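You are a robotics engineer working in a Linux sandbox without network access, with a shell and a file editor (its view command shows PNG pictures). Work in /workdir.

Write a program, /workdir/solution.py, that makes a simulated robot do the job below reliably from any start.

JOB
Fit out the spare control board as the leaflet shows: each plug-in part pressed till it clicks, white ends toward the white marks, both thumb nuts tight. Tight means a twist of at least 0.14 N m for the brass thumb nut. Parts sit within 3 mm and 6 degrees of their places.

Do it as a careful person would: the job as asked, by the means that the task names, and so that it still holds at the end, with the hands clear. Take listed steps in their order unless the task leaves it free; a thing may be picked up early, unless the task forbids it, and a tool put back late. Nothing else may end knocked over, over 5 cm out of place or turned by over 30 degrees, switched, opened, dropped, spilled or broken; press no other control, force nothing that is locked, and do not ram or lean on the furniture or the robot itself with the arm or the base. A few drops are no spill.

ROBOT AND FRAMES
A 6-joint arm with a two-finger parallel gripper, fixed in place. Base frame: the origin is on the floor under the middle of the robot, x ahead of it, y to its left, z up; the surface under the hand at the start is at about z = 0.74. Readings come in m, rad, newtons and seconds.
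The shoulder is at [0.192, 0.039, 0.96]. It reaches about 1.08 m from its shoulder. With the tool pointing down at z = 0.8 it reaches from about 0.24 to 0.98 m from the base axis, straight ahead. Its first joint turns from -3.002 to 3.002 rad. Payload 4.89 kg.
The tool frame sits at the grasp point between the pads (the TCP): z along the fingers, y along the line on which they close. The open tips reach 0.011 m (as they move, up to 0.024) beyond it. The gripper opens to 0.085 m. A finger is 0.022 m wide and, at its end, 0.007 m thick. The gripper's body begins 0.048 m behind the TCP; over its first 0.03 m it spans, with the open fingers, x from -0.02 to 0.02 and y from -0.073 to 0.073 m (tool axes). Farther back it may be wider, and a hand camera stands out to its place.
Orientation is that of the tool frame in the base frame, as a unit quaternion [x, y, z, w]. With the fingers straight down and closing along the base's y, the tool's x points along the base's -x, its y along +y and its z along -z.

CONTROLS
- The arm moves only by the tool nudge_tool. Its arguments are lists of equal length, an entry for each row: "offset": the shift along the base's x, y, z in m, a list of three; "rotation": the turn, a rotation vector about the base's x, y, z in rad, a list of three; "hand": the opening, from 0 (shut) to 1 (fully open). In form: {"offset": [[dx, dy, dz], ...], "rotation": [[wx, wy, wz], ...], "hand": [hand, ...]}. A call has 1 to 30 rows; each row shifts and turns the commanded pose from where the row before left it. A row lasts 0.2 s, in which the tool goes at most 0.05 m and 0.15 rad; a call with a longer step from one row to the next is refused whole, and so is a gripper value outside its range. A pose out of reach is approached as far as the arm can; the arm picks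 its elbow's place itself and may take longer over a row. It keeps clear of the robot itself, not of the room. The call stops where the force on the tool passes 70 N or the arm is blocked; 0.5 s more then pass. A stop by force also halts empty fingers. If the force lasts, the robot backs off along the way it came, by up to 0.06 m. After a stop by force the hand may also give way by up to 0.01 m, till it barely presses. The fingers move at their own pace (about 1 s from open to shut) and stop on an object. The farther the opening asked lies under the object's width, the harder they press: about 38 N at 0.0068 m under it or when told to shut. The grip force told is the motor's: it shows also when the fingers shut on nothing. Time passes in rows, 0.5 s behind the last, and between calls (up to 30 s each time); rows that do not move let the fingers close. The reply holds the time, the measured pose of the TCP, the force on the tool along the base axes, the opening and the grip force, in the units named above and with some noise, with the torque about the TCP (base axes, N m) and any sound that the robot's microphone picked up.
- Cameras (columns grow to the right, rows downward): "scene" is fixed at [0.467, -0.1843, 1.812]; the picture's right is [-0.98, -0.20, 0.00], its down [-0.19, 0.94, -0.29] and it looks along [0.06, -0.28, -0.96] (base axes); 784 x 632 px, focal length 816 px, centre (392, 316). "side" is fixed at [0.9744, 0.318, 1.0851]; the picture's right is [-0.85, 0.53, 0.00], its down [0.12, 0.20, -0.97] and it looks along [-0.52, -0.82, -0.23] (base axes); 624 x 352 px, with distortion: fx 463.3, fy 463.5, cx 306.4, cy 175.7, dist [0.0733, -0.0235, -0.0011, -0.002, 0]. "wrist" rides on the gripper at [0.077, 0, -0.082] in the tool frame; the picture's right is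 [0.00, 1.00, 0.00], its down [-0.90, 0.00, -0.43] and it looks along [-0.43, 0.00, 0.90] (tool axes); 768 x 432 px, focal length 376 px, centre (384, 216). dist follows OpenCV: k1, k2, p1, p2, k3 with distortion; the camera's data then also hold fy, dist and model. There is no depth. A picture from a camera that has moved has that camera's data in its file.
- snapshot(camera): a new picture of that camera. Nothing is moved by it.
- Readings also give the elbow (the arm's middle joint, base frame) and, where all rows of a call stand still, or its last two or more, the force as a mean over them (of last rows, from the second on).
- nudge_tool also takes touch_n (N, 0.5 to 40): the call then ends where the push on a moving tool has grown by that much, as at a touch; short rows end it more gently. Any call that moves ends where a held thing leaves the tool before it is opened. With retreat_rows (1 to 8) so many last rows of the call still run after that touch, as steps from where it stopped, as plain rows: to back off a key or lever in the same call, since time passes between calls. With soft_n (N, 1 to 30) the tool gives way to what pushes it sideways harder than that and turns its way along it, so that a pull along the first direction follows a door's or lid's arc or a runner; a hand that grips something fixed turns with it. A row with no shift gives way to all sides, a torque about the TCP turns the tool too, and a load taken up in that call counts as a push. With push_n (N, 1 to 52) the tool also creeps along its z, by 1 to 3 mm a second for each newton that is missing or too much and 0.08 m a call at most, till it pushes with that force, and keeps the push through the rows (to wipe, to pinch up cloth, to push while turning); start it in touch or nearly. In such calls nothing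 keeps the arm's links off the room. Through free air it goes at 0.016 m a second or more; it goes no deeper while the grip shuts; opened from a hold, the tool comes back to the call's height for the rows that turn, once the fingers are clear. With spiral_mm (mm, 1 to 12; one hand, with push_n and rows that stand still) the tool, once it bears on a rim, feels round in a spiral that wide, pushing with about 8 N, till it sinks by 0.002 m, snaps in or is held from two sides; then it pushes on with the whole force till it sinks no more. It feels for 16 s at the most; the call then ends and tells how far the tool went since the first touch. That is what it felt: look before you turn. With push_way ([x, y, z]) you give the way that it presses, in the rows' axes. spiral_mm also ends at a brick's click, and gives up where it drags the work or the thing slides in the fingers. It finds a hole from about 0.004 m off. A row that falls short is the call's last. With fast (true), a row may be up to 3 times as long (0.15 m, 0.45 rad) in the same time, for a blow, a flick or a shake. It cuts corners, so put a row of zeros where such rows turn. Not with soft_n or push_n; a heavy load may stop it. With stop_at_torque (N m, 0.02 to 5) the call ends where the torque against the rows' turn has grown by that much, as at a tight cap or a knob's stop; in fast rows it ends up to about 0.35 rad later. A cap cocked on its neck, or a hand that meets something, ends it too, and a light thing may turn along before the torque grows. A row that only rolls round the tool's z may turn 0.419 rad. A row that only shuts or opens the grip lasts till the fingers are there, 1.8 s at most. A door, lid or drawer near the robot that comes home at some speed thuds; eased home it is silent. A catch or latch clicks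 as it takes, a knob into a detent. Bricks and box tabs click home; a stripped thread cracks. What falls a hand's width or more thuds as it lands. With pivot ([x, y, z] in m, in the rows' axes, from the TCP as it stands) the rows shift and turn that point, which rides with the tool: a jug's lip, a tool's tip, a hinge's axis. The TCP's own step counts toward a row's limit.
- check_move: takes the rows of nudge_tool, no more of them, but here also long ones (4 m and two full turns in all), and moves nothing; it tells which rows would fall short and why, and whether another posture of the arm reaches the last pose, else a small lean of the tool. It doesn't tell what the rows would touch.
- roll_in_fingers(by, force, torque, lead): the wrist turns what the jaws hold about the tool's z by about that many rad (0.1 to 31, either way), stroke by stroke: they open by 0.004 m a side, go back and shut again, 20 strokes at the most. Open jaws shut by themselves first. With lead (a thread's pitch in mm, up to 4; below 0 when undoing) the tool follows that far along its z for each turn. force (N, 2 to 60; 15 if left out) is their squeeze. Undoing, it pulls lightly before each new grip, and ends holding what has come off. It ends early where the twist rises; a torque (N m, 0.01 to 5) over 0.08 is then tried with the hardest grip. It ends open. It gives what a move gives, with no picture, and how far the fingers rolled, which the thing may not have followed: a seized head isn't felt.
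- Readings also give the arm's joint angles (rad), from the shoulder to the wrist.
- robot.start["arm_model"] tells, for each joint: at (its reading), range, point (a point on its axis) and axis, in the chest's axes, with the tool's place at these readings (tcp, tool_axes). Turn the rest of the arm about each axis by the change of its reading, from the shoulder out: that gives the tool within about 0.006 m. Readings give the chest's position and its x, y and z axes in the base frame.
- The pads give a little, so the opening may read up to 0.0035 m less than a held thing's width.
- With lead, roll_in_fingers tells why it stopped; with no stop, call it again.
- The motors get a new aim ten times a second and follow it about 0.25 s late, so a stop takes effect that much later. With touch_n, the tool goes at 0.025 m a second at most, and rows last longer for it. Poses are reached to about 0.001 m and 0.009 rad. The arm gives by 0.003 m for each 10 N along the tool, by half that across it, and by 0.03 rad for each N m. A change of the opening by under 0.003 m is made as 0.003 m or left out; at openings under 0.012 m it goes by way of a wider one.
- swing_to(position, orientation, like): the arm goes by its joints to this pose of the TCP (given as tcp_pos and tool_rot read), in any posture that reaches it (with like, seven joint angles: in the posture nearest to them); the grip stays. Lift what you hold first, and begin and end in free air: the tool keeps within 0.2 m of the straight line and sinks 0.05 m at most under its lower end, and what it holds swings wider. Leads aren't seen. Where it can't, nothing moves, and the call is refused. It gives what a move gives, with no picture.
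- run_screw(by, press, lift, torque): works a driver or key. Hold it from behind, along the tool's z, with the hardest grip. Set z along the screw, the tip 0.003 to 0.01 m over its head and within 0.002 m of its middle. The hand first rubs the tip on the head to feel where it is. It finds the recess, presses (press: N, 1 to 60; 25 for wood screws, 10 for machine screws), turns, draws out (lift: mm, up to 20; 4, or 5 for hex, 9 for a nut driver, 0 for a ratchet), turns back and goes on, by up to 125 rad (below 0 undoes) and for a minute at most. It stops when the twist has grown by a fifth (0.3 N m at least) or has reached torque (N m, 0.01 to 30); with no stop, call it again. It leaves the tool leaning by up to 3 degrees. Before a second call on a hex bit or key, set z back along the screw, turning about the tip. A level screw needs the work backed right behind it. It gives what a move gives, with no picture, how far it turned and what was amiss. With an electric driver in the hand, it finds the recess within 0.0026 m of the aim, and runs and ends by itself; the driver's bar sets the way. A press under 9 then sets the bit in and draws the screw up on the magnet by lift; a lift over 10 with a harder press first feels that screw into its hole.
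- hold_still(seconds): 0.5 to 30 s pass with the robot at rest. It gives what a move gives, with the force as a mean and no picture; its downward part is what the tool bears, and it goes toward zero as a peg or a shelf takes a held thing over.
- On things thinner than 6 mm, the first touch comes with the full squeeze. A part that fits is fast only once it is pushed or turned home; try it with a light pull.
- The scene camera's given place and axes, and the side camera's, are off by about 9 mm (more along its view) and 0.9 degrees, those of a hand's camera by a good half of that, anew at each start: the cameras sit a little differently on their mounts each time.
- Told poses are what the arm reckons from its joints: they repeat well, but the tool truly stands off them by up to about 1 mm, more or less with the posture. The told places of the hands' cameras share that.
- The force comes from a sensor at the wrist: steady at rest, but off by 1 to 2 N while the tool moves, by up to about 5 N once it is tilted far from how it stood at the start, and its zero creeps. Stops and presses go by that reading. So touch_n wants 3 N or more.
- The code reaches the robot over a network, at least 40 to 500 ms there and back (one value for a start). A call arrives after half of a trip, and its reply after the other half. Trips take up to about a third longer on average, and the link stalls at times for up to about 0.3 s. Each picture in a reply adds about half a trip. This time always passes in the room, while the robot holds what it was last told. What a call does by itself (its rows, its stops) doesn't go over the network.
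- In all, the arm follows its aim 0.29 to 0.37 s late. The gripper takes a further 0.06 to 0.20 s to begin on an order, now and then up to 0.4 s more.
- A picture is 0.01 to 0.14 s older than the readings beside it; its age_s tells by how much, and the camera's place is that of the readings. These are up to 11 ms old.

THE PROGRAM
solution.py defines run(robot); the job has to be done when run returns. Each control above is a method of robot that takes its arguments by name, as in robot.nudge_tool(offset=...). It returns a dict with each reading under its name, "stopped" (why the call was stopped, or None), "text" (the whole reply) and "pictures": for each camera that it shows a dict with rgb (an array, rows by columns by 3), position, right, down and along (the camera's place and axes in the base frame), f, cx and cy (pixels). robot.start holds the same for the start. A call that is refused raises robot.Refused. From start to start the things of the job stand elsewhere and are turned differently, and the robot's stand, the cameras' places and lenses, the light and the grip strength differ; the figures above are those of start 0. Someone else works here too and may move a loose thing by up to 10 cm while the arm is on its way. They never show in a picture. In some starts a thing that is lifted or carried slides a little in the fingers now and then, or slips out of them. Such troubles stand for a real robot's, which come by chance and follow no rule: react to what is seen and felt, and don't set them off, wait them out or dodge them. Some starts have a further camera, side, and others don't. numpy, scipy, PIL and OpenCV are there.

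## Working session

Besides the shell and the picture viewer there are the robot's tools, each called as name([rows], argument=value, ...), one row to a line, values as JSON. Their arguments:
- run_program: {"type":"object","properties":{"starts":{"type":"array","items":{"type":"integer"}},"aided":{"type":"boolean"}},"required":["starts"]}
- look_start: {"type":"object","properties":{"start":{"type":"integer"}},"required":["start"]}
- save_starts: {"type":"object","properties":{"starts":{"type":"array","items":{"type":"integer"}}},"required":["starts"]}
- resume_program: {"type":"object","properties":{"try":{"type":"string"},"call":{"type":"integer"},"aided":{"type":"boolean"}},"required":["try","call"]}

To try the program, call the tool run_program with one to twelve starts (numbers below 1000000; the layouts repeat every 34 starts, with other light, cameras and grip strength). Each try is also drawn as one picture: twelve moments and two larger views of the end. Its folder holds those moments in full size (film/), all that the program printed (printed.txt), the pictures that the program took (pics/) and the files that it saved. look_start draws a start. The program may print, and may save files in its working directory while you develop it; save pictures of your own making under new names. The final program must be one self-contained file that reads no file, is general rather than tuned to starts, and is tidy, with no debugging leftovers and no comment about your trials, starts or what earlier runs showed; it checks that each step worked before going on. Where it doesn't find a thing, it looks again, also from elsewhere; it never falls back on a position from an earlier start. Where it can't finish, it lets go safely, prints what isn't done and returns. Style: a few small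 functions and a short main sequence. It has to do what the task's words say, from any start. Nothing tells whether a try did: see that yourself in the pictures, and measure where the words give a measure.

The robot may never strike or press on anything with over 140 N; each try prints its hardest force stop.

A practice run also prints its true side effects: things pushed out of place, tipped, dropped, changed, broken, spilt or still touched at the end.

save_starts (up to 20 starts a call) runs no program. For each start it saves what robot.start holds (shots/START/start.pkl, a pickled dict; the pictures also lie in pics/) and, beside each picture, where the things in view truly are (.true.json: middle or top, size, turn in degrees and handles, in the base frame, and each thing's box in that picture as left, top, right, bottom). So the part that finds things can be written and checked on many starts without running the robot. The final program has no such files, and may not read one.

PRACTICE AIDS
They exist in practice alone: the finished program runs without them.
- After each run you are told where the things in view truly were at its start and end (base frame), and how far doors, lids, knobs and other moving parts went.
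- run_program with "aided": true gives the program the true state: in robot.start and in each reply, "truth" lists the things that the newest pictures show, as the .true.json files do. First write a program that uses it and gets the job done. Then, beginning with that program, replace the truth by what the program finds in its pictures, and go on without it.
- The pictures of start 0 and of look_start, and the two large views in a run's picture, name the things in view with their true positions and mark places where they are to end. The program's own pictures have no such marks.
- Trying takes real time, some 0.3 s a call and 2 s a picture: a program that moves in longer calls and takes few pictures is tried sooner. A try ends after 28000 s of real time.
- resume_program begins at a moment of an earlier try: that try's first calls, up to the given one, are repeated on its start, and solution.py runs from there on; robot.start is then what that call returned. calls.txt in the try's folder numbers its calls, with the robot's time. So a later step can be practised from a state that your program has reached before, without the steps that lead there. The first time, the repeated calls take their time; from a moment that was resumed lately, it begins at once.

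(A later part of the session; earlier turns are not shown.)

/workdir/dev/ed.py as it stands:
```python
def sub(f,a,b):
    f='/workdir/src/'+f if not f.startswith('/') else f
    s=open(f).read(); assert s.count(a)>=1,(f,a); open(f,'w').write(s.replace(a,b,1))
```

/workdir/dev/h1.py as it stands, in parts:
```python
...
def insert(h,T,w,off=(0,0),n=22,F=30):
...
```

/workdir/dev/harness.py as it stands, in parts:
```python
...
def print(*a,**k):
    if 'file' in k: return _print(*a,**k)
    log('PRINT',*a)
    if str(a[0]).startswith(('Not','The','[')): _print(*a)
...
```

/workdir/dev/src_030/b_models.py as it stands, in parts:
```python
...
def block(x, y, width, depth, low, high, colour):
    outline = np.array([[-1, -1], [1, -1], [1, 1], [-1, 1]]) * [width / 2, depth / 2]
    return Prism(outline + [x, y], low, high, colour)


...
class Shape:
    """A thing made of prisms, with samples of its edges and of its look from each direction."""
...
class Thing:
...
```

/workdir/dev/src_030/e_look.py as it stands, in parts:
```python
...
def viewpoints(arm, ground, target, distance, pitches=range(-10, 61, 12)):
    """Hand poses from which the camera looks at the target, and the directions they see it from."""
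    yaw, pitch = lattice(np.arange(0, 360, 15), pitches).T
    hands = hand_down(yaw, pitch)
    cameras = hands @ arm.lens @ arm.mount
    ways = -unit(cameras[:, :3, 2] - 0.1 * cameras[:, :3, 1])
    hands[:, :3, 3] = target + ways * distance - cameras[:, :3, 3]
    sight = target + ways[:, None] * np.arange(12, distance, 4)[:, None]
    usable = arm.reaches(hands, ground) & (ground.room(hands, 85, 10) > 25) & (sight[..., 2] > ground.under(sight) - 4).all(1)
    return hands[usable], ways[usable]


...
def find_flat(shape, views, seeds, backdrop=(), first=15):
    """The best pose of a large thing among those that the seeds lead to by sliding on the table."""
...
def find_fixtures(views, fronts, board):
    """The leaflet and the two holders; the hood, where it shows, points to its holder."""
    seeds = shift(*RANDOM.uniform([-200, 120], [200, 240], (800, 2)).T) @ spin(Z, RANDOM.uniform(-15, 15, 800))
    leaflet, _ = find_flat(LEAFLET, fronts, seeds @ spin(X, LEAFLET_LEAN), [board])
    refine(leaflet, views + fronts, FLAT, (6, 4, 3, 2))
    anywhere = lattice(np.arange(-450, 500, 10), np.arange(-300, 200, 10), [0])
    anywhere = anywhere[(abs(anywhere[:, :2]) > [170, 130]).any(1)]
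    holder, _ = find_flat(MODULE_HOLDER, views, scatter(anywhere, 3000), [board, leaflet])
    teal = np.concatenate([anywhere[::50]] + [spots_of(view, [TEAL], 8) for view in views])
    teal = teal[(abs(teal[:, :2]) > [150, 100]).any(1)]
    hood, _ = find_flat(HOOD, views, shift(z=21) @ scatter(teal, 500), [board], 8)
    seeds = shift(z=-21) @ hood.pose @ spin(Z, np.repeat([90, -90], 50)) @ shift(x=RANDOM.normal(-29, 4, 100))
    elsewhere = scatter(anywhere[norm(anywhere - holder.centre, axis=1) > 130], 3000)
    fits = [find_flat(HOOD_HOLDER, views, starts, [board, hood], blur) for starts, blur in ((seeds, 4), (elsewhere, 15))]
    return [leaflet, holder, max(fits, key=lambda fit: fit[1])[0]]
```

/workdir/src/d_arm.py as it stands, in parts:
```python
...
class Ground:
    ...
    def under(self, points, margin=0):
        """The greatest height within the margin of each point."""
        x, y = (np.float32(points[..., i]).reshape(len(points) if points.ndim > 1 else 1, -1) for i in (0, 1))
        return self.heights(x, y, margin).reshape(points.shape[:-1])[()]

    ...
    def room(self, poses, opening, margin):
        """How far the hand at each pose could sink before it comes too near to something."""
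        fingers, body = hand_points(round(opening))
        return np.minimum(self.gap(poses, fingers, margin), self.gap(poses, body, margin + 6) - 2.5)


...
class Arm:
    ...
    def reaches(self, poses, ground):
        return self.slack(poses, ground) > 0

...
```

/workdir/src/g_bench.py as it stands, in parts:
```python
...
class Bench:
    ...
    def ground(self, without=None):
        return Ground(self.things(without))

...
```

```bash
cd /workdir && cat src/g_bench.py src/h_plan.py
```

```text
# ---------------------------------------------------------------- what lies where

def raster(columns, rows):
    return [np.array([x, y, 0]) for i, y in enumerate(rows) for x in columns[::(-1) ** i]]


def cells_around(middle, half_x, half_y):
    return np.stack(np.meshgrid(np.arange(-half_x, half_x, 2), np.arange(-half_y, half_y, 2)), -1) + middle[:2]


TABLE_CELLS = cells_around(np.array([50, -30]), 540, 374)
SURVEY = raster((-370, -185, 0, 185, 370), (-250, -70, 110))
WIDE_SURVEY = raster((-420, -240, -60, 120, 300, 480), (-330, -150, 30, 240))
SURE, LIKELY = 2.45, 1.4
UNSEEN = [Thing(Shape([block(0, 148, 900, 297, -2, 0, NONE)], 10), shift(y=140) @ spin(X, LEAFLET_LEAN)),
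          Thing(Shape([block(0, 0, 1400, 1000, 0, 30, NONE)], 10), np.eye(4))]


class Bench:
    """The things on the bench, as far as they are known."""

    def __init__(self, arm):
        self.arm, self.board, self.parts = arm, Thing(BOARD, np.eye(4)), []
        self.fixtures, self.inspected = [self.board, *UNSEEN], {kind: [] for kind in KINDS}

    def things(self, without=None):
        return [thing for thing in self.fixtures + self.parts if thing is not without]

    def ground(self, without=None):
        return Ground(self.things(without))

    def lacks(self, kind):
        return sum(part.kind is kind for part in self.parts) < len(kind.seats)

    def survey(self, targets, slant=0):
        ground = self.ground()
        return [look_at(self.arm, ground, target + Z * ground.under(target).clip(10, 35), 280, slant=slant)
                for target in targets]

    def stains(self, views, colours, cells):
        """The cells as points, and for each colour how much of each cell shows it unexplained."""
        height = self.ground().under(cells)
        points = np.dstack([cells, height + 7])
        found, seen = np.zeros((len(colours),) + height.shape), np.full(height.shape, 0.01)
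        for view in views:
            depth, known = view.render(self.things())
            printed = np.isfinite(view.render([thing for thing in self.fixtures if thing.shape is LEAFLET])[0])
            pixels, distance = np.float32(view.project(points)), view.depth(points)
            nearest = np.minimum(depth, view.cover_depth)
            shows = (cv2.remap(nearest, pixels, None, cv2.INTER_NEAREST) > distance - 30) & (distance > 60)
            weight = shows * (height < 70) * (100 / norm(points - view.pose[:3, 3], axis=-1)) ** 4 * 100
            seen += weight
            for layer, colour in zip(found, colours):
                akin = np.isin(known, WARM) if colour in WARM else known == colour
                explained = cv2.dilate(np.uint8(akin | printed), np.ones((9, 9)))
                fresh = (view.likeness(colour) > 0.1) & (explained == 0)
                layer += weight * cv2.remap(cv2.blur(np.float32(fresh), (3, 3)), pixels, None, cv2.INTER_LINEAR)
        return points, dict(zip(colours, found / seen))

    def note_cloths(self, views):
        """Keep the hand well above any large green thing that no model accounts for."""
        points, stains = self.stains(views, [GREEN], TABLE_CELLS)
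        cloth = cv2.GaussianBlur(stains[GREEN], (0, 0), 10) > 0.3
        for outline in cv2.findContours(np.uint8(cloth), cv2.RETR_EXTERNAL, cv2.CHAIN_APPROX_SIMPLE)[0]:
            left, top, width, depth = cv2.boundingRect(outline)
            middle = points[top + depth // 2, left + width // 2]
            if min(width, depth) > 25:
                self.fixtures.append(Thing(Shape([block(*middle[:2], 2 * width, 2 * depth, 0, 80, NONE)], 10), np.eye(4)))

    def inspect(self, kind, spot, expected=None):
        """Look closely at the spot from three sides; gives the part of that kind that fits best, if any."""
        ground, size = self.ground(), max(kind.shape.radius, 28)
        distance = max(150, 2 * size)
        views = [look_at(self.arm, ground, spot, distance)]
        points, stains = self.stains(views, kind.colours, cells_around(spot, 1.5 * size, 1.5 * size))
        nearby = [peak for peak in peaks(kind, points, stains) if norm((peak - spot)[:2]) < size]
        if not nearby and expected is None:
            return None
        spot = nearby[0] if nearby else spot
        for _ in range(2):
            views.append(look_at(self.arm, ground, spot, distance, views, 35))
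        return fit_part(kind, views, spot, self.things(), ground, expected)

    def admit(self, part, least):
        """Note a part that fits well enough, is lacking and has its place to itself."""
        if part and part.merit > least and self.lacks(part.kind):
            if all(norm(other.centre - part.centre) > 9 for other in self.parts):
                self.parts.append(part)

    def search(self, kinds, views, least=LIKELY):
        """Inspect the places where the views hint at lacking parts; doubtful finds count last."""
        finds = []
        for kind in filter(self.lacks, kinds):
            points, stains = self.stains(views, kind.colours, TABLE_CELLS)
            fresh_first = sorted(peaks(kind, points, stains),
                                 key=lambda spot: sum(norm(spot - other) < 15 for other in self.inspected[kind]))
            for spot in fresh_first[:len(kind.seats) + 4]:
                near = [part for part in self.parts + finds if norm((part.centre - spot)[:2]) < 16]
                if self.lacks(kind) and not any(part.kind is kind for part in near):
                    self.inspected[kind].append(spot)
                    finds += filter(None, [self.inspect(kind, spot)])
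                    self.admit(finds[-1] if finds else None, SURE)
        for part in sorted(finds, key=lambda part: -part.merit):
            self.admit(part, least)

    def find_lacking(self, kinds, *rounds, least=LIKELY):
        for targets, slant in (*rounds, (SURVEY, 25)):
            if any(map(self.lacks, kinds)):
                self.search(kinds, self.survey(targets, slant), least)
        if any(map(self.lacks, kinds)):
            self.search(kinds, self.survey(WIDE_SURVEY))

    def find_again(self, part, least=LIKELY):
        """Forget where the part was and look for it, first there, then round about, then everywhere."""
        self.parts.remove(part)
        spot, level = part.centre, self.ground().under(part.centre, 8)
        lying = spot[2] < level + part.shape.radius
        spot[2] = spot[2] if lying else level + 8
        self.admit(self.inspect(part.kind, spot, part.pose if lying else None), least)
        around = [spot * [1, 1, 0] + offset for offset in raster((-50, 50), (-50, 50))]
        self.find_lacking([part.kind], (around, 0), (SURVEY, 0), least=least)

    def take_stock(self):
        views, fronts = self.survey(SURVEY), list(leaflet_views(self.arm, self.ground()))
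        self.fixtures = [self.board, *find_fixtures(views, fronts, self.board)]
        self.note_cloths(views)
        plainest_first = [HOODS, PROCESSORS, RELAYS, NUTS, *FUSES, DRIVERS]
        self.search(plainest_first, views + fronts)
        self.find_lacking(plainest_first)


def peaks(kind, points, stains):
    """Where the kind's colours gather, the likeliest places first."""
    places = []
    for colour in kind.colours:
        sigma = 0.2 * kind.shape.radius
        area = cv2.GaussianBlur(stains[colour], (0, 0), sigma) * 8 * np.pi * sigma ** 2
        top = (area == cv2.dilate(area, np.ones((9, 9)))) & (area > {PURPLE: 1.5, BLACK: 40}.get(colour, 8))
        places += list(points[top][np.argsort(-area[top])])
    return places


# ---------------------------------------------------------------- choosing grips

Move = namedtuple("Move", "hand width leeway opening goal release to_seat")
Stroke = namedtuple("Stroke", "start end opening on_top")
CLEARANCES = ((4, 0, 4), (5, 1, 1.2), (8, 2, 0.4), (12, 3, 0))
REGRASP = 1.5


def way_out(hands):
    """The steepest way up along which the fingers slide off what they hold."""
    across = hands[..., :3, 1]
    return unit(Z - across * across[..., 2:])


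def room_to_hold(hands, width, opening, ground, margin):
    """The least room under each hand as it comes in and as its jaws close."""
    room = np.minimum(ground.room(hands, width, margin), ground.room(hands, opening, margin))
    slanted = abs(hands[:, 2, 1]) > 0.15
    lifted = pose(place=20 * way_out(hands[slanted])) @ hands[slanted]
    room[slanted] = np.minimum(room[slanted], ground.room(lifted, opening, margin))
    return room


def hold_costs(arm, kind, places, ground, clearances=CLEARANCES, allowed=True, ample=0.5):
    """For each place of a part and each grip: what holding it there costs, infinity where the hand
    does not fit or reach, and how far the jaws can open there."""
    grips, widths, poorness = kind.grips

    def at(place):
        costs, openings = np.full((2, len(grips)), np.inf, np.float32)
        hands = place @ grips
        slack = ((lean(hands) < 72.5) & (abs(hands[:, 2, 1]) < 0.8) & allowed
                 & (apply(hands, np.array([[-11, 0, 21], [11, 0, 21], [97, 0, -62]]))[..., 2].min(1) > -3)) - 0.5
        for height in (0, 50):
            slack[slack > 0] = np.minimum(slack[slack > 0], arm.slack(shift(z=height) @ hands[slack > 0], ground))
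        strain = poorness + (lean(hands) / 75) ** 2 + 0.5 * ramp(slack, 0.15, 0)
        for width in set(widths):
            left = np.flatnonzero((slack > 0) & (widths == width))
            for extra, margin, penalty in clearances:
                room = room_to_hold(hands[left], width, width + extra, ground, margin)
                left, room = left[room > 0.3], room[room > 0.3]
                cost = penalty + strain[left] + ample * ramp(room, 2, 0.3)
                better = cost < costs[left]
                costs[left[better]], openings[left[better]] = cost[better], width + extra
        return costs, openings

    return np.stack([at(place) for place in places], 1)


def seat_costs(arm, kind, seats, ground):
    """As hold_costs, for pressing a part home, which wants a firm and upright hold."""
    grips, _, poorness = kind.grips
    square = (lean(grips) < 1) & (norm(grips[:, :2, 3], axis=1) < 0.5)
    allowed = square if kind.on_posts else lean(grips) < 45
    costs, openings = hold_costs(arm, kind, seats, ground, CLEARANCES, allowed, 1.5)
    return costs + poorness + (lean(grips) / 30) ** 2, openings


def openness(arm, places, ground):
    """How free of other things the places are, how handy for the arm and how far from the table's edges."""
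    reach = norm(places[:, :2] - arm.base[:2, 3], axis=1)
    clear = sum(ground.under(places, margin) == 0 for margin in (25, 40, 60, 80, 110))
    awkward = np.interp(reach, [380, 520, 740, 900, 1200], [6, 0, 0, 5, 25])
    return clear - awkward - 8 * ramp(abs(places[:, 0]), 350, 450) - 8 * ramp(places[:, 1], -280, -360)


def stations(arm, part, ground, attitudes):
    """The part on an open patch of table, in each of the attitudes and facing each way."""
    spots = lattice(np.arange(-350, 400, 10), np.arange(-280, -100, 10), [0])
    detour = norm(spots, axis=1) + norm(spots - part.centre, axis=1)
    spot = spots[(openness(arm, spots, ground) - detour / 300).argmax()]
    turns = (spin(Z, np.arange(0, 360, 30))[:, None] @ attitudes).reshape(-1, 4, 4)
    return grounded(part.shape, centred(part.shape, turns, spot))


def plan_move(arm, part, seat, ground, shy):
    """The first move on the cheapest way to the seat, through regrasps on the table where needed;
    with no seat, a move onto the table. Shyness varies the choice when a move has gone wrong."""
    kind = part.kind
    grips, widths, _ = kind.grips
    starts, goals = part.pose @ kind.alike, (kind.seats[0] if seat is None else seat) @ kind.alike
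    now, openings = hold_costs(arm, kind, starts, ground)
    now = now + shy * RANDOM.uniform(size=now.shape)
    final, releases = seat_costs(arm, kind, goals, ground)
    direct = final.min(0)
    if seat is None or (now + direct).min() > REGRASP:
        halts = stations(arm, part, ground, kind.rests)
        there, widest = hold_costs(arm, kind, halts, ground, CLEARANCES[-1:])
        onward = np.minimum(direct, 50)
        for _ in range(3):
            through = there + REGRASP + (there + onward).min(1, initial=60)[:, None]
            onward = np.minimum(onward, through.min(0))
        final, releases = np.r_[final + (np.inf if seat is None else 0), through], np.r_[releases, widest]
        goals = np.r_[goals, halts]
    total = now + final.min(0)
    start, grip = np.unravel_index(total.argmin(), total.shape)
    goal = final[:, grip].argmin()
    if np.isinf(total[start, grip]):
        return None
    return Move(starts[start] @ grips[grip], widths[grip], 2.5, openings[start, grip], goals[goal] @ grips[grip],
                releases[goal, grip], goal < len(starts))


def on_tiptoe(attitudes):
    """The attitudes as poses of the shut hand whose fingertips are lowest at the origin."""
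    return attitudes @ inv(shift(*(np.clip(-20 * attitudes[:, 2, :2], -1, 1) * [11, 7.5]).T, finger_tip(0)))


def pinches(arm, shape, places, ground):
    """For each place of a part: hands that take it across its middle by whatever the jaws meet, and
    their costs, infinity where they do not fit or reach. Also gives their opening."""
    attitudes = on_tiptoe(hand_down(*lattice(np.arange(0, 360, 10), np.arange(-60, 61, 10)).T))
    hands, opening = pose(place=apply(places, shape.centre[None])) @ attitudes, min(2 * shape.radius + 8, 85)
    widths = np.ptp(apply(places, shape.corners) @ attitudes[:, :3, 1].T, axis=1)
    room = np.minimum(ground.room(hands, opening, 2), ground.room(hands, 0, 0))
    hands[..., 2, 3] -= np.clip(room - 1.5, 0, 5)
    slack = np.minimum(arm.slack(hands, ground), arm.slack(shift(z=50) @ hands, ground))
    costs = widths / 10 + (lean(hands) / 75) ** 2 + ramp(room, 5, 0) + 0.5 * ramp(slack, 0.15, 0)
    return hands, np.where((room > 0.5) & (slack > 0) & (widths < opening - 6), costs, np.inf), opening


def plan_pinch(arm, part, ground, shy):
    """For a part whose faces the jaws cannot get at: a move that takes it askew onto the table, or None."""
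    (hands,), (costs,), opening = pinches(arm, part.shape, part.pose[None], ground)
    best = (costs + shy * RANDOM.uniform(size=len(costs))).argmin()
    if np.isinf(costs[best]):
        return None
    goals = stations(arm, part, ground, part.pose[None]) @ inv(part.pose) @ hands[best]
    ease = np.minimum(100 * arm.slack(goals, ground), 30) + np.minimum(ground.room(goals, opening, 3), 0)
    return Move(hands[best], opening / 2, opening / 2 - 3, opening, goals[ease.argmax()], opening, False)


def handy_attitudes(arm, part, ground):
    """Some of the attitudes in which the shut fingers get to the part's top, mostly upright ones."""
    bearing, slant, yaw = RANDOM.uniform(0, [360, 60, 360], (8000, 3)).T
    attitudes = spin(Z, bearing) @ spin(Y, slant) @ hand_down(yaw)
    top = np.r_[part.centre[:2], max(ground.under(part.centre, 15), 2 * part.centre[2] - ground.under(part.centre)) + 3]
    hands = pose(place=top) @ attitudes @ shift(z=-finger_tip(0) - 10)
    usable = arm.reaches(hands, ground) & (ground.room(hands, 0, 2) > 0)
    return attitudes[usable][np.argsort((slant * RANDOM.uniform(size=len(slant)) ** 2)[usable])[:100]]


def pushing_stroke(arm, part, ground, attitudes, way, length):
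    """The best stroke of a finger that pushes or hooks the part that far along the way, or None."""
    own, best = Ground([part]), (-np.inf, None)
    behind = ((part.centre - apply(part.pose, part.shape.corners)) @ way).max()
    which, aside, back = lattice(range(len(attitudes)), (-6, 0, 6), (2, 5, 10)).T
    for opening, half_thickness, finger in ((0, 7.5, 0), (60, 3.75, 33.75)):
        hands = attitudes[which]
        lead = abs(way @ hands[:, :3, :2]) @ [11, half_thickness] + back
        hands[:, :3, 3] = (part.centre - np.outer(behind + lead, way) + np.outer(aside, np.cross(Z, way))
                           - hands[:, :3, :3] @ [0, finger, finger_tip(opening)])
        strokes = pose(place=np.multiply.outer(np.outer(np.linspace(0, 1, 6), length + back), way)) @ hands
        strokes[..., 2, 3] += 1.5 - np.minimum(ground.room(strokes, opening, 2).min(0), own.room(hands, opening, 1))
        touching = pose(place=np.outer(back + 6, way)) @ strokes[0]
        bite = -own.gap(touching, hand_points(opening)[0], 0)
        merit = np.minimum(bite, 8) - abs(aside) / 3 - lean(hands) / 20 - back / 5 + RANDOM.uniform(size=len(bite))
        merit[(bite < 2.5) | ~arm.reaches(strokes, ground).all(0)] = -np.inf
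        if merit.max() > best[0]:
            best = merit.max(), Stroke(*strokes[[0, -1], merit.argmax()], opening, False)
    return best[1]


def dragging_stroke(arm, part, ground, attitudes, way, length):
    """The best stroke of the shut fingers that drags the part along by its top, or None."""
    which, x, y = lattice(range(len(attitudes)), *[np.arange(-6, 7, 3)] * 2).T
    hands = pose(place=part.centre) @ shift(x, y) @ on_tiptoe(attitudes)[which]
    hands[:, 2, 3] -= Ground([part]).gap(hands, hand_points(0)[0], 0)
    strokes = pose(place=np.outer(np.linspace(0, length, 6), way)[:, None]) @ hands
    room = ground.room(strokes, 0, 2).min(0)
    merit = np.minimum(room, 4) - np.hypot(x, y) / 3 - lean(hands) / 20 + RANDOM.uniform(size=len(room))
    usable = np.flatnonzero((room > 1.5) & arm.reaches(strokes, ground).all(0))
    return Stroke(*strokes[[0, -1], usable[merit[usable].argmax()]], 0, True) if len(usable) else None


def plan_shove(arm, part, ground):
    """A finger stroke that brings the part toward where it is easier to grip, or None.
    A drag is trusted the less, the more the hand has to lean."""
    bearing, lengths = lattice(np.arange(0, 360, 15), (10, 22, 40)).T
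    ways = spin(Z, bearing)[:, :3, 0]
    trails = pose(place=np.multiply.outer(np.linspace(0, 1, 10), ways * lengths[:, None])) @ part.pose
    gaps = ground.gap(trails, part.shape.edge_samples[0], 0)
    free = np.flatnonzero(gaps.min(0) > min(gaps[0, 0], 0) - 1.5)
    ends, attitudes = trails[-1, free], handy_attitudes(arm, part, ground)
    if not len(free) or not len(attitudes):
        return None
    merit = (openness(arm, apply(ends, part.shape.centre[None])[:, 0], ground) + lengths[free] / 40
             - pinches(arm, part.shape, ends, ground)[1].min(1, initial=10) + RANDOM.uniform(size=len(free)))
    doubts = {pushing_stroke: 0, dragging_stroke: lean(attitudes).min() / 2}
    options = sorted(product(range(len(free)), doubts), key=lambda option: doubts[option[1]] - merit[option[0]])
    strokes = (stroke(arm, part, ground, attitudes, ways[free[i]], lengths[free[i]]) for i, stroke in options)
    return next(filter(None, strokes), None)
```

```bash
cd /workdir && cat src/i_work.py; cat dev/sum.py; ls runs | tail -15
```

```text
# ---------------------------------------------------------------- handling a part

class Setback(Exception):
    """A step did not go as planned."""


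def require(condition, trouble):
    if not condition:
        raise Setback(trouble)


def on_stud(part):
    return part.kind is NUTS and any(norm((part.pose - seat)[:3, 3] / [3, 3, 8]) < 1 for seat in NUTS.seats)


def turn_nut(arm, way):
    """Screw the nut in the jaws down till it is tight (way 1) or up till it is off (way -1)."""
    for torque in (0.23, 0.23, 0.23, 0.21, 0.19, 0.17) if way > 0 else [0.6] * 9:
        arm.reply = arm.robot.roll_in_fingers(by=25 * way, force=30, torque=torque, lead=0.8 * way)
        arm.aim, arm.opening = arm.pose, arm.width
        if way > 0 and "torque asked" in (arm.reply["stopped"] or ""):
            return
        if arm.width < 24:
            require(way < 0 and arm.width > 19, "it is not on the stud")
            return arm.grip(0)
    raise Setback("it does not turn as it should")


def pick_up(bench, part, move):
    """Grip the part and lift it; gives its place in the hand as it was planned."""
    arm, ground, way = bench.arm, bench.ground(part), way_out(move.hand)
    held = inv(move.hand) @ part.pose
    arm.opening = move.opening
    require(arm.travel(shift(*way * 35) @ move.hand, bench.ground()), "the way to it is barred")
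    require(track(part, arm.look(), ACROSS, bench.things(part)) < 3.5, "it does not lie where it did")
    hand = part.pose @ inv(held)
    room = ground.room(move.hand, move.opening, 0)
    if room < 3 and ground.room(move.hand, move.opening, 2) > room - 0.5:
        require(arm.close_in(hand, way, (15, 7, 3)), "the fingers met something")
        if arm.feel(way, 6 + room):
            arm.move(shift(z=room) @ arm.aim)
        hand[2, 3] = arm.pose[2, 3]
    else:
        require(arm.close_in(hand, way, (15, 6, 2, 0)), "the fingers met something")
    miss = (inv(arm.pose) @ hand)[:3, 3] * [1, 0, 1]
    arm.grip(0)
    require(abs(arm.width - move.width) < move.leeway, "the jaws did not close on it squarely")
    if on_stud(part):
        turn_nut(arm, -1)
    part.held = shift(*miss) @ held
    arm.load = apply(part.held, part.shape.corners)
    require(arm.move(shift(*way * 35) @ arm.aim, 7), "it did not come up")
    return held


def carry(bench, part, goal):
    """Bring the part over its goal; gives the view from there and how far it has slid in the fingers."""
    arm = bench.arm
    arrived = arm.travel(shift(z=20) @ goal @ inv(part.held), bench.ground(part))
    require(arrived and arm.width > 2, "it was lost on the way")
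    view = arm.look()
    part.pose = arm.pose @ part.held
    slid = track(part, view, UP_DOWN)
    part.held = inv(arm.pose) @ part.pose
    return view, slid


def release(arm, part, opening):
    part.pose, part.held, arm.load = arm.pose @ part.held, None, None
    arm.move(arm.pose)
    arm.grip(opening)
    arm.move(shift(z=40) @ arm.aim, 8)


def lower(arm, part, hand, opening):
    """Set the held part down by touch."""
    if arm.close_in(hand, Z, (12, 5)):
        arm.feel(Z, 12)
    release(arm, part, opening)


def true_seat(bench, view, seat):
    """The seat as this close view has it."""
    board = Thing(BOARD, np.eye(4))
    view.hide(view.cover + bench.parts)
    support = refine(board, [view], LEVEL, (5, 3, 2, 2))
    off = (board.pose @ seat - seat)[:3, 3]
    return shift(*off[:2] * 0.6) @ seat if support > 0.35 and norm(off) < 3 else seat


def find_slot(arm, hand):
    """Dab a fuse round its socket till it gives; dragged over the rim, it would turn in the fingers."""
    for aside in sorted(lattice(np.arange(-3, 4) * 0.9, [-1.2, 0, 1.2]), key=lambda xy: norm(xy * [1, 1.6])):
        arm.move(arm.aim @ inv(arm.pose) @ shift(*aside, 8) @ hand, 3)
        require(arm.feel(Z, 9), "it is not in the fingers")
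        if arm.press(8) + arm.press(13) > 1.9:
            return
        arm.move(shift(z=3.5) @ arm.aim)
    raise Setback("it does not find its socket")


def press_home(arm, kind, hand):
    clicks, options = arm.clicks, {}
    arm.close_in(hand, Z, (14, 10, 8))
    if kind in FUSES:
        find_slot(arm, hand)
    else:
        options["spiral_mm"] = 3
    for force in (17, 22, 30) if kind in FUSES else (22, 22, 30):
        if arm.clicks == clicks and arm.width > 2 and norm((arm.pose - hand)[:2, 3]) < 4.5:
            arm.press(force, **options)
    require(arm.clicks > clicks, "it did not click")


def lay_on_posts(arm, kind, hand):
    expected = hand[2, 3] + (0 if kind is HOODS else THREAD)
    if arm.close_in(hand, Z, (16, 13, 11.5)):
        arm.feel(Z, 15)
    if arm.pose[2, 3] > expected + 2:
        arm.press(8, spiral_mm=2.5)
    require(arm.pose[2, 3] < expected + 3, "it caught on a stud")
    require(arm.width > 2, "it fell from the fingers")


def confirm(bench, part, seat):
    """See that the part sits in the seat: at a glance where a click has told so, else from three sides."""
    part.pose = seat
    if part.kind.on_posts or track(part, bench.arm.look(), ACROSS) > 2:
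        bench.parts.remove(part)
        fit = bench.inspect(part.kind, apply(seat, part.shape.centre), seat)
        bench.parts.append(part)
        require(norm(fit.centre - apply(seat, part.shape.centre)) < 2, "it does not sit in its place")
    part.pose, part.seated = seat, True


def carry_out(bench, part, move):
    arm = bench.arm
    goal = move.goal @ pick_up(bench, part, move)
    view, slid = carry(bench, part, goal)
    if not move.to_seat:
        return lower(arm, part, goal @ inv(part.held), move.release)
    require(slid < 2.5, "it has slid in the fingers")
    hand = true_seat(bench, view, goal) @ inv(part.held)
    if part.kind.on_posts:
        lay_on_posts(arm, part.kind, hand)
    else:
        press_home(arm, part.kind, hand)
    if part.kind is NUTS:
        turn_nut(arm, 1)
    release(arm, part, max(move.release, arm.width))
    confirm(bench, part, goal)


def shove(bench, part):
    """Push or drag the part with a finger to where the jaws have more room."""
    arm = bench.arm
    stroke = plan_shove(arm, part, bench.ground(part))
    require(stroke, "the fingers find no room at it")
    arm.opening, sweep = stroke.opening, (stroke.end - stroke.start)[:3, 3]
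    require(arm.travel(shift(z=30) @ stroke.start, bench.ground()), "the way to it is barred")
    require(arm.close_in(stroke.start, Z, (15, 6, 3) if stroke.on_top else (15, 6, 2, 0)), "the fingers met something")
    if stroke.on_top:
        require(arm.feel(Z, 9), "it does not lie where it did")
        arm.move(shift(z=-2) @ arm.aim)
    arm.move(shift(*sweep) @ arm.aim, 4, touch_n=10 if stroke.on_top else 6)
    part.pose = shift(*(arm.pose - stroke.start)[:2, 3] * 0.55) @ part.pose
    arm.move(shift(*4 * Z if stroke.on_top else unit(sweep) * -2) @ arm.aim)
    arm.move(shift(z=35) @ arm.aim, 8)


def lay_down(bench, part):
    """Bring the held part to an open patch of table, so that it rests there if the hold allows it."""
    arm, ground = bench.arm, bench.ground(part)
    places = stations(arm, part, ground, np.r_[(part.kind.rests[:, None] @ part.kind.alike).reshape(-1, 4, 4),
                                               [arm.pose @ part.held]])
    hands = places @ inv(part.held)
    usable = arm.reaches(hands, ground) & (ground.room(hands, arm.width, 3) > -8)
    resting = [angle_between(place, part.kind.nearest_rest(place)) < 5 for place in places]
    hand = hands[(1000 * usable + 100 * np.array(resting) - lean(hands)).argmax()]
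    if usable.any() and arm.travel(shift(z=25) @ hand, ground):
        lower(arm, part, hand, arm.width + 10)


def recover(bench, part):
    """After a setback: lay down what the hand still holds, and get the hand clear."""
    arm = bench.arm
    if part.held is None:
        arm.grip(max(arm.opening, arm.width + 4))
        arm.move(shift(*way_out(arm.aim) * 35) @ arm.aim, 7)
    elif arm.opening == 0 and arm.width > 2:
        arm.move(shift(z=25) @ arm.pose, 5)
        if arm.width > 2:
            lay_down(bench, part)
    if part.held is not None:
        release(arm, part, arm.width + 4)


# ---------------------------------------------------------------- the job

def on_board(part):
    return not part.seated and (abs(part.centre[:2]) < [133, 86]).all()


def bring(bench, kind, seat, wanted=lambda part: not part.seated):
    """Bring a wanted part of the kind to the seat, or with no seat onto the table; says whether it got there."""
    arm, setbacks = bench.arm, 0
    for _ in range(24):
        parts = sorted((part for part in bench.parts if part.kind is kind and wanted(part)),
                       key=lambda part: norm(part.centre - arm.pose[:3, 3]))
        if not parts:
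            return seat is None
        moves = ((part, plan_move(arm, part, seat, bench.ground(part), 0.5 * setbacks)) for part in parts)
        part, move = next((pair for pair in moves if pair[1]), (parts[setbacks % len(parts)], None))
        move = move or plan_pinch(arm, part, bench.ground(part), 0.5 * setbacks)
        try:
            if move is None or (setbacks % 4 == 3 and not kind.on_posts):
                shove(bench, part)
            else:
                carry_out(bench, part, move)
            setbacks = 0
        except Setback as trouble:
            print(f"{kind.name}: {trouble}")
            setbacks += 1
            recover(bench, part)
        if part.seated:
            return True
        bench.find_again(part, SURE if setbacks % 3 == 2 else LIKELY)
    return False


def fit_out(bench):
    """Work through the leaflet's steps; gives the names of the parts that are not in place."""
    for kind in KINDS:
        bring(bench, kind, None, on_board)
    undone = []
    for kind in KINDS:
        bench.find_lacking([kind], (SURVEY, 12))
        for seat in kind.seats[sum(part.seated and part.kind is kind for part in bench.parts):]:
            if (kind.on_posts and undone) or not bring(bench, kind, seat):
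                undone.append(kind.name)
    return undone


def run(robot):
    arm = Arm(robot)
    bench = Bench(arm)
    if not calibrate(arm, bench.ground()):
        print("Nothing is done: the control board was not found.")
        return
    bench.take_stock()
    undone = fit_out(bench)
    arm.move(shift(z=100) @ arm.aim)
    print("Not done: " + ", ".join(undone) if undone else "The board is fitted out.")
import sys,glob,re,collections
for d in sorted(glob.glob('/workdir/runs/%s_start*'%sys.argv[1]),key=lambda d:int(d.split('start')[-1])):
    L=open(d+'/log.txt').read().split('\n')
    print(d.split('/')[-1],[l for l in L if 'END' in l],'plans',sum('PLAN' in l for l in L),'surveys',sum(' survey ' in l for l in L),'shoves',sum('SHOVE' in l for l in L))
    print('    ','; '.join(l.replace('PRINT ','') for l in L if 'PRINT' in l)[:900])
    for l in L:
        m=re.search(r'fit (.*) at .* tilt (\d+) merit (\S+) .*TRUE (.{6}) d\[(.*)\] tilt (\d+)',l)
        if m and float(m[3])>1.4 and (max(abs(float(x)) for x in m[5].split())>2.5 or abs(int(m[2])-int(m[6]))>8): print('     MISFIT',re.sub(' +',' ',l))
        if re.search('crack|Traceback|Error|blocked|passe[sd] 70|out of reach',l): print('     !!',l[:200])
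035_start130
035_start131
035_start132
036_start103
036_start104
036_start106
036_start107
036_start108
036_start121
036_start122
036_start124
036_start128
036_start130
036_start131
036_start132
```

```bash
cd /workdir && awk 'length>120{print FILENAME":"FNR": "length}' src/*.py; cat > dev/unused.py <<'E'
import ast,glob,collections,re
src=''.join(open(f).read() for f in sorted(glob.glob('/workdir/src/?_*.py')))
t=ast.parse(src)
loads=collections.Counter(n.id for n in ast.walk(t) if isinstance(n,ast.Name) and isinstance(n.ctx,ast.Load))
attrs=collections.Counter(n.attr for n in ast.walk(t) if isinstance(n,ast.Attribute) and isinstance(n.ctx,ast.Load))
for n in ast.walk(t):
    if isinstance(n,(ast.FunctionDef,ast.ClassDef)) and not loads[n.name] and not attrs[n.name] and not n.name.startswith('__'): print('def',n.name)
    if isinstance(n,ast.Name) and isinstance(n.ctx,ast.Store) and not loads[n.id] and n.id!='_': print('name',n.id,n.lineno)
    if isinstance(n,ast.Attribute) and isinstance(n.ctx,ast.Store) and not attrs[n.attr]: print('attr',n.attr,n.lineno)
    if isinstance(n,(ast.Import,ast.ImportFrom)):
        for a in n.names:
            if not loads[(a.asname or a.name)]: print('import',a.name)
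    if isinstance(n,ast.FunctionDef):
        l={m.id for m in ast.walk(n) if isinstance(m,ast.Name) and isinstance(m.ctx,ast.Load)}
        for a in n.args.args:
            if a.arg not in l and a.arg!='self': print('arg',n.name,a.arg)
        for m in ast.walk(n):
            if isinstance(m,ast.Name) and isinstance(m.ctx,ast.Store) and m.id not in l and m.id!='_': print('local',n.name,m.id)
E
python3 dev/unused.py; cat dev/ed.py; sed -n 1,200p dev/harness.py
```

```text
src/e_look.py:13: 126
src/e_look.py:163: 121
src/g_bench.py:70: 122
def run
local stains layer
local stains layer
name TELLING 141
def sub(f,a,b):
    f='/workdir/src/'+f if not f.startswith('/') else f
    s=open(f).read(); assert s.count(a)>=1,(f,a); open(f,'w').write(s.replace(a,b,1))
import glob,time,pickle,resource,traceback,os
for _f in sorted(glob.glob('/workdir/src/?_*.py')): exec(compile(open(_f).read(),_f,'exec'))
np.set_printoptions(precision=1,suppress=True,linewidth=200)
LOG=open('log.txt','w'); S=dict(arm=None,n=0,t0=time.time(),bench=None,truth={})
def log(*a):
    print('[%d]'%S['n'],*a,file=LOG,flush=True)
_print=print
def overlay(view,things,sc=1,crop=None,col=(0,255,0),txt=''):
    im=cv2.resize(view.rgb[...,::-1],None,fx=sc,fy=sc,interpolation=cv2.INTER_CUBIC)
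    for t in things:
        p=t.shape.edges_seen(apply(inv(t.pose),view.pose[:3,3]))[0]
        for q in view.project(apply(t.pose,p)):
            if abs(q).max()<5000: cv2.circle(im,tuple(map(int,np.round((q+.5)*sc-.5))),0,col,1)
    if crop is not None: im=cv2.getRectSubPix(im,(int(crop[1]*sc),)*2,tuple(map(float,np.clip(view.project(crop[0]),0,view.size)*sc)))
    if txt: cv2.putText(im,txt,(3,13),0,.45,(0,255,255),1)
    return im
os.makedirs('ov',exist_ok=True)
def save(tag,im): cv2.imwrite('ov/%04d_%s.jpg'%(S['n'],tag),im,[cv2.IMWRITE_JPEG_QUALITY,92])
def tilt_of(P): return np.degrees(np.arccos(np.clip(P[2,2],-1,1)))
def sg(H): return '%+d'%(lean(H)*np.sign(H[2,0]+1e-6))
class Proxy:
    def __init__(s,r): s.r=r; s.start=r.start; s.Refused=r.Refused
    def __getattr__(s,name):
        def call(**k):
            rep=getattr(s.r,name)(**k); S['n']+=1
            if name!='snapshot':
                extra=[l.split(';')[0].replace('the force on the tool changed by as much as was asked','touch') for l in rep['text'].split('\n') if l and not l.startswith(('t:','tcp_pos','tool_rot','wrist_force','torque:','gripper_w','finger_f','joint','elbow','chest','truth','mean force','stops so far','force on the tool changed'))]
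                if extra: log('   ',name,'|'.join(extra)[:230],'F',np.array(rep['wrist_force']),'w %.1f'%(rep['gripper_width']*1000))
            if 'truth' in rep and name=='snapshot':
                tr=rep['truth']; S['truth']=tr['things'] if isinstance(tr,dict) else tr
            return rep
        return call
def true_near(c):
    T=[t for t in S['truth'] if max(t.get('size',[1]))<.23]
    if not T: return ''
    d=[apply(S['arm'].base,np.multiply(t['centre'],1000))-c for t in T]; i=np.argmin(norm(d,axis=1))
    return 'TRUE %s d%s tilt %s'%(T[i]['name'][:6],d[i],T[i]['tilt'])
def wrap(name,after=None,before=None,owner=None):
    f=getattr(owner,name) if owner else globals()[name]
    def g(*a,**k):
        pre=before(*a,**k) if before else None
        r=f(*a,**k)
        if after: after(r,pre,*a,**k)
        return r
    setattr(owner,name,g) if owner else globals().__setitem__(name,g)
wrap('__init__',lambda r,p,self,arm:S.update(arm=arm,bench=self),owner=Bench)
wrap('calibrate',lambda r,p,arm,g:log('cal',r,'base',arm.base[:3,3],'fingers',arm.fingers[:3,3],'mount',arm.mount[:3,3],'cpu %d'%time.process_time()))
wrap('find_fixtures',lambda r,p,V,F,b:(log('fixtures',[(t.pose[:2,3].round().tolist(),round(heading(t.pose[:3,0]))) for t in r],'cpu %d'%time.process_time())))
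wrap('note_cloths',lambda r,p,self,V:log('cloths',[(t.shape.corners.min(0),t.shape.corners.max(0)) for t in self.fixtures[4:]]),owner=Bench)
wrap('take_stock',lambda r,p,self:log('stock',len(self.parts),'cpu %d real %d rss %d'%(time.process_time(),time.time()-S['t0'],resource.getrusage(0).ru_maxrss/1e3)),owner=Bench)
os.makedirs('fits',exist_ok=True)
def a_fit(part,p,kind,views,spot,backdrop,ground,expected=None):
    log('  fit',kind.name,'at',part.centre,'tilt %d merit %.2f'%(tilt_of(part.pose),part.merit),'off %.0f'%norm(part.centre-spot),true_near(part.centre))
    save('fit',np.hstack([overlay(v,[part],1.5,(part.centre,130 if kind is not HOODS else 330)) for v in views]))
    dump_state('fits',dict(kind=KINDS.index(kind),spot=spot,expected=expected,pose=part.pose,merit=part.merit,truth=S['truth'],
        views=[dict(jpg=cv2.imencode('.jpg',v.rgb,[cv2.IMWRITE_JPEG_QUALITY,97,cv2.IMWRITE_JPEG_SAMPLING_FACTOR,0x111111])[1],pose=v.pose,focal=v.focal,middle=v.middle,hand=v.cover[0].pose,width=v.width) for v in views]))
wrap('fit_part',a_fit)
wrap('look',lambda v,p,arm:setattr(v,'width',arm.width),owner=Arm)
wrap('inspect',lambda r,p,self,kind,spot,*a:r or log('  inspect NO',kind.name,spot),owner=Bench)
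wrap('survey',lambda r,p,self,t,slant=0:log('  survey',len(t),slant),owner=Bench)
def a_plan(mv,p,arm,part,seat,g,shy):
    if mv is None: return log('PLAN',part.kind.name,part.centre,'NONE')
    goal=mv.goal@inv(mv.hand)@part.pose
    log('PLAN',part.kind.name,part.centre.round(),'tilt %d'%tilt_of(part.pose),f'pick {sg(mv.hand)} w{mv.width:.0f}+{mv.opening-mv.width:.0f} -> {sg(mv.goal)} +{mv.release-mv.width:.0f}','SEAT' if mv.to_seat else 'rest%d'%tilt_of(goal),goal[:2,3].round(),'tip',apply(inv(part.pose)@mv.hand,Z*finger_tip(mv.width)))
wrap('plan_move',a_plan)
wrap('plan_pinch',lambda mv,p,arm,part,g,shy:log('PINCH',mv and (sg(mv.hand),'axis',(inv(part.pose)@mv.hand)[:3,1]*10,'goal',(mv.goal@inv(mv.hand)@part.pose)[:2,3])))
def a_track(r,pre,thing,view,*a):
    log('  track %.1f'%r,'shift',thing.centre-pre,true_near(thing.centre)); save('track',overlay(view,[thing],2,(thing.centre,130 if thing.shape is not HOOD else 330)))
wrap('track',a_track,lambda thing,*a:thing.centre)
wrap('true_seat',lambda r,p,b,view,seat:log('  seat shift',(r-seat)[:3,3]))
wrap('close_in',lambda r,p,arm,goal,way,d:log('  close_in',r,'miss',(arm.pose-shift(*way*d[-1])@goal)[:3,3],'%.1f deg'%angle_between(arm.pose,goal)),owner=Arm)
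wrap('press',lambda r,p,arm,f,**k:k or log('  press',f,'sank %.1f'%r),owner=Arm)
wrap('grip',lambda r,p,arm,o:o==0 and log('  grip w %.1f'%arm.width,'F',np.array(arm.reply['wrist_force'])),owner=Arm)
for _n in ('press_home','lay_on_posts'):
    wrap(_n,lambda r,p,arm,*a,_n=_n:log('  ',_n,'at',(arm.pose-a[-1])[:3,3]))
wrap('plan_shove',lambda r,p,arm,part,g:log('SHOVE',part.kind.name,part.centre,r and (sg(r[0]),(r[1]-r[0])[:2,3],r[2],r[3])))
def print(*a,**k):
    if 'file' in k: return _print(*a,**k)
    log('PRINT',*a)
    if str(a[0]).startswith(('Not','The','[')): _print(*a)
_run=run
def run(robot):
    try: _run(Proxy(robot))
    except Exception: log(traceback.format_exc()); _print('CRASH',traceback.format_exc()[-300:])
    log('END cpu %d real %d rss %d'%(time.process_time(),time.time()-S['t0'],resource.getrusage(0).ru_maxrss/1e3))

NAMED=dict(BOARD=BOARD,LEAFLET=LEAFLET,MODULE_HOLDER=MODULE_HOLDER,HOOD_HOLDER=HOOD_HOLDER)
def dump_state(folder='state',extra=None):
    b=S['bench']; os.makedirs(folder,exist_ok=True)
    fx=[(next((k for k,v in NAMED.items() if v is t.shape),None) or (t.shape.corners.min(0),t.shape.corners.max(0)),t.pose) for t in b.fixtures]
    pickle.dump(({k:v for k,v in b.arm.__dict__.items() if k not in('robot',)}|{'reply':{k:v for k,v in b.arm.reply.items() if k not in('pictures','truth')}},fx,[(KINDS.index(p.kind),p.pose,p.seated) for p in b.parts],extra),open(folder+'/%04d.pkl'%S['n'],'wb'))
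def load_state(f,robot=None):
    d,fx,ps=pickle.load(open(f,'rb'))[:3]; arm=Arm.__new__(Arm); arm.clicks=0; arm.__dict__.update(d); arm.robot=robot
    if robot is not None and 'tcp_pos' in robot.start: arm.reply=robot.start
    b=Bench(arm)
    b.fixtures=[b.board]+[Thing(NAMED[n] if isinstance(n,str) else Shape([block(*(n[0]+n[1])[:2]/2,*(n[1]-n[0])[:2],n[0][2],n[1][2],NONE)],10),P) for n,P in fx[1:]]
    for k,P,s in ps: p=Part(KINDS[k],P); p.seated=s; b.parts.append(p)
    return b
wrap('plan_move',before=lambda *a:dump_state())
def resume(f,what=None):
    def go(robot):
        S['n']=int(os.path.basename(f)[:4])
        try:
            b=load_state(f,Proxy(robot)); print(what(b) if what else fit_out(b))
        except Exception: log(traceback.format_exc()); _print('CRASH',traceback.format_exc()[-300:])
    return go
```

```bash
cd /workdir && python3 - <<'E'
import sys; sys.path.insert(0,'dev')
from ed import sub
sub('e_look.py','''    usable = arm.reaches(hands, ground) & (ground.room(hands, 85, 10) > 25) & (sight[..., 2] > ground.under(sight) - 4).all(1)
''','''    in_sight = (sight[..., 2] > ground.under(sight) - 4).all(1)
    usable = arm.reaches(hands, ground) & (ground.room(hands, 85, 10) > 25) & in_sight
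''')
sub('e_look.py','''    fits = [find_flat(HOOD_HOLDER, views, starts, [board, hood], blur) for starts, blur in ((seeds, 4), (elsewhere, 15))]
''','''    fits = [find_flat(HOOD_HOLDER, views, starts, [board, hood], blur)
            for starts, blur in ((seeds, 4), (elsewhere, 15))]
''')
sub('g_bench.py','''                self.fixtures.append(Thing(Shape([block(*middle[:2], 2 * width, 2 * depth, 0, 80, NONE)], 10), np.eye(4)))
''','''                heap = Shape([block(*middle[:2], 2 * width, 2 * depth, 0, 80, NONE)], 10)
                self.fixtures.append(Thing(heap, np.eye(4)))
''')
E
awk 'length>120{print FILENAME":"FNR": "length}' src/*.py; cat src/?_*.py > tmp/cand.py && python3 -c "import ast;ast.parse(open('/workdir/tmp/cand.py').read())"; du -sh runs; df -h /workdir | tail -1; free -m
```

```text
8.2G	runs
/dev/vda        252G   10G   72G  13% /
               total        used        free      shared  buff/cache   available
Mem:            3984         383        3144          13         720        3601
Swap:              0           0           0
```

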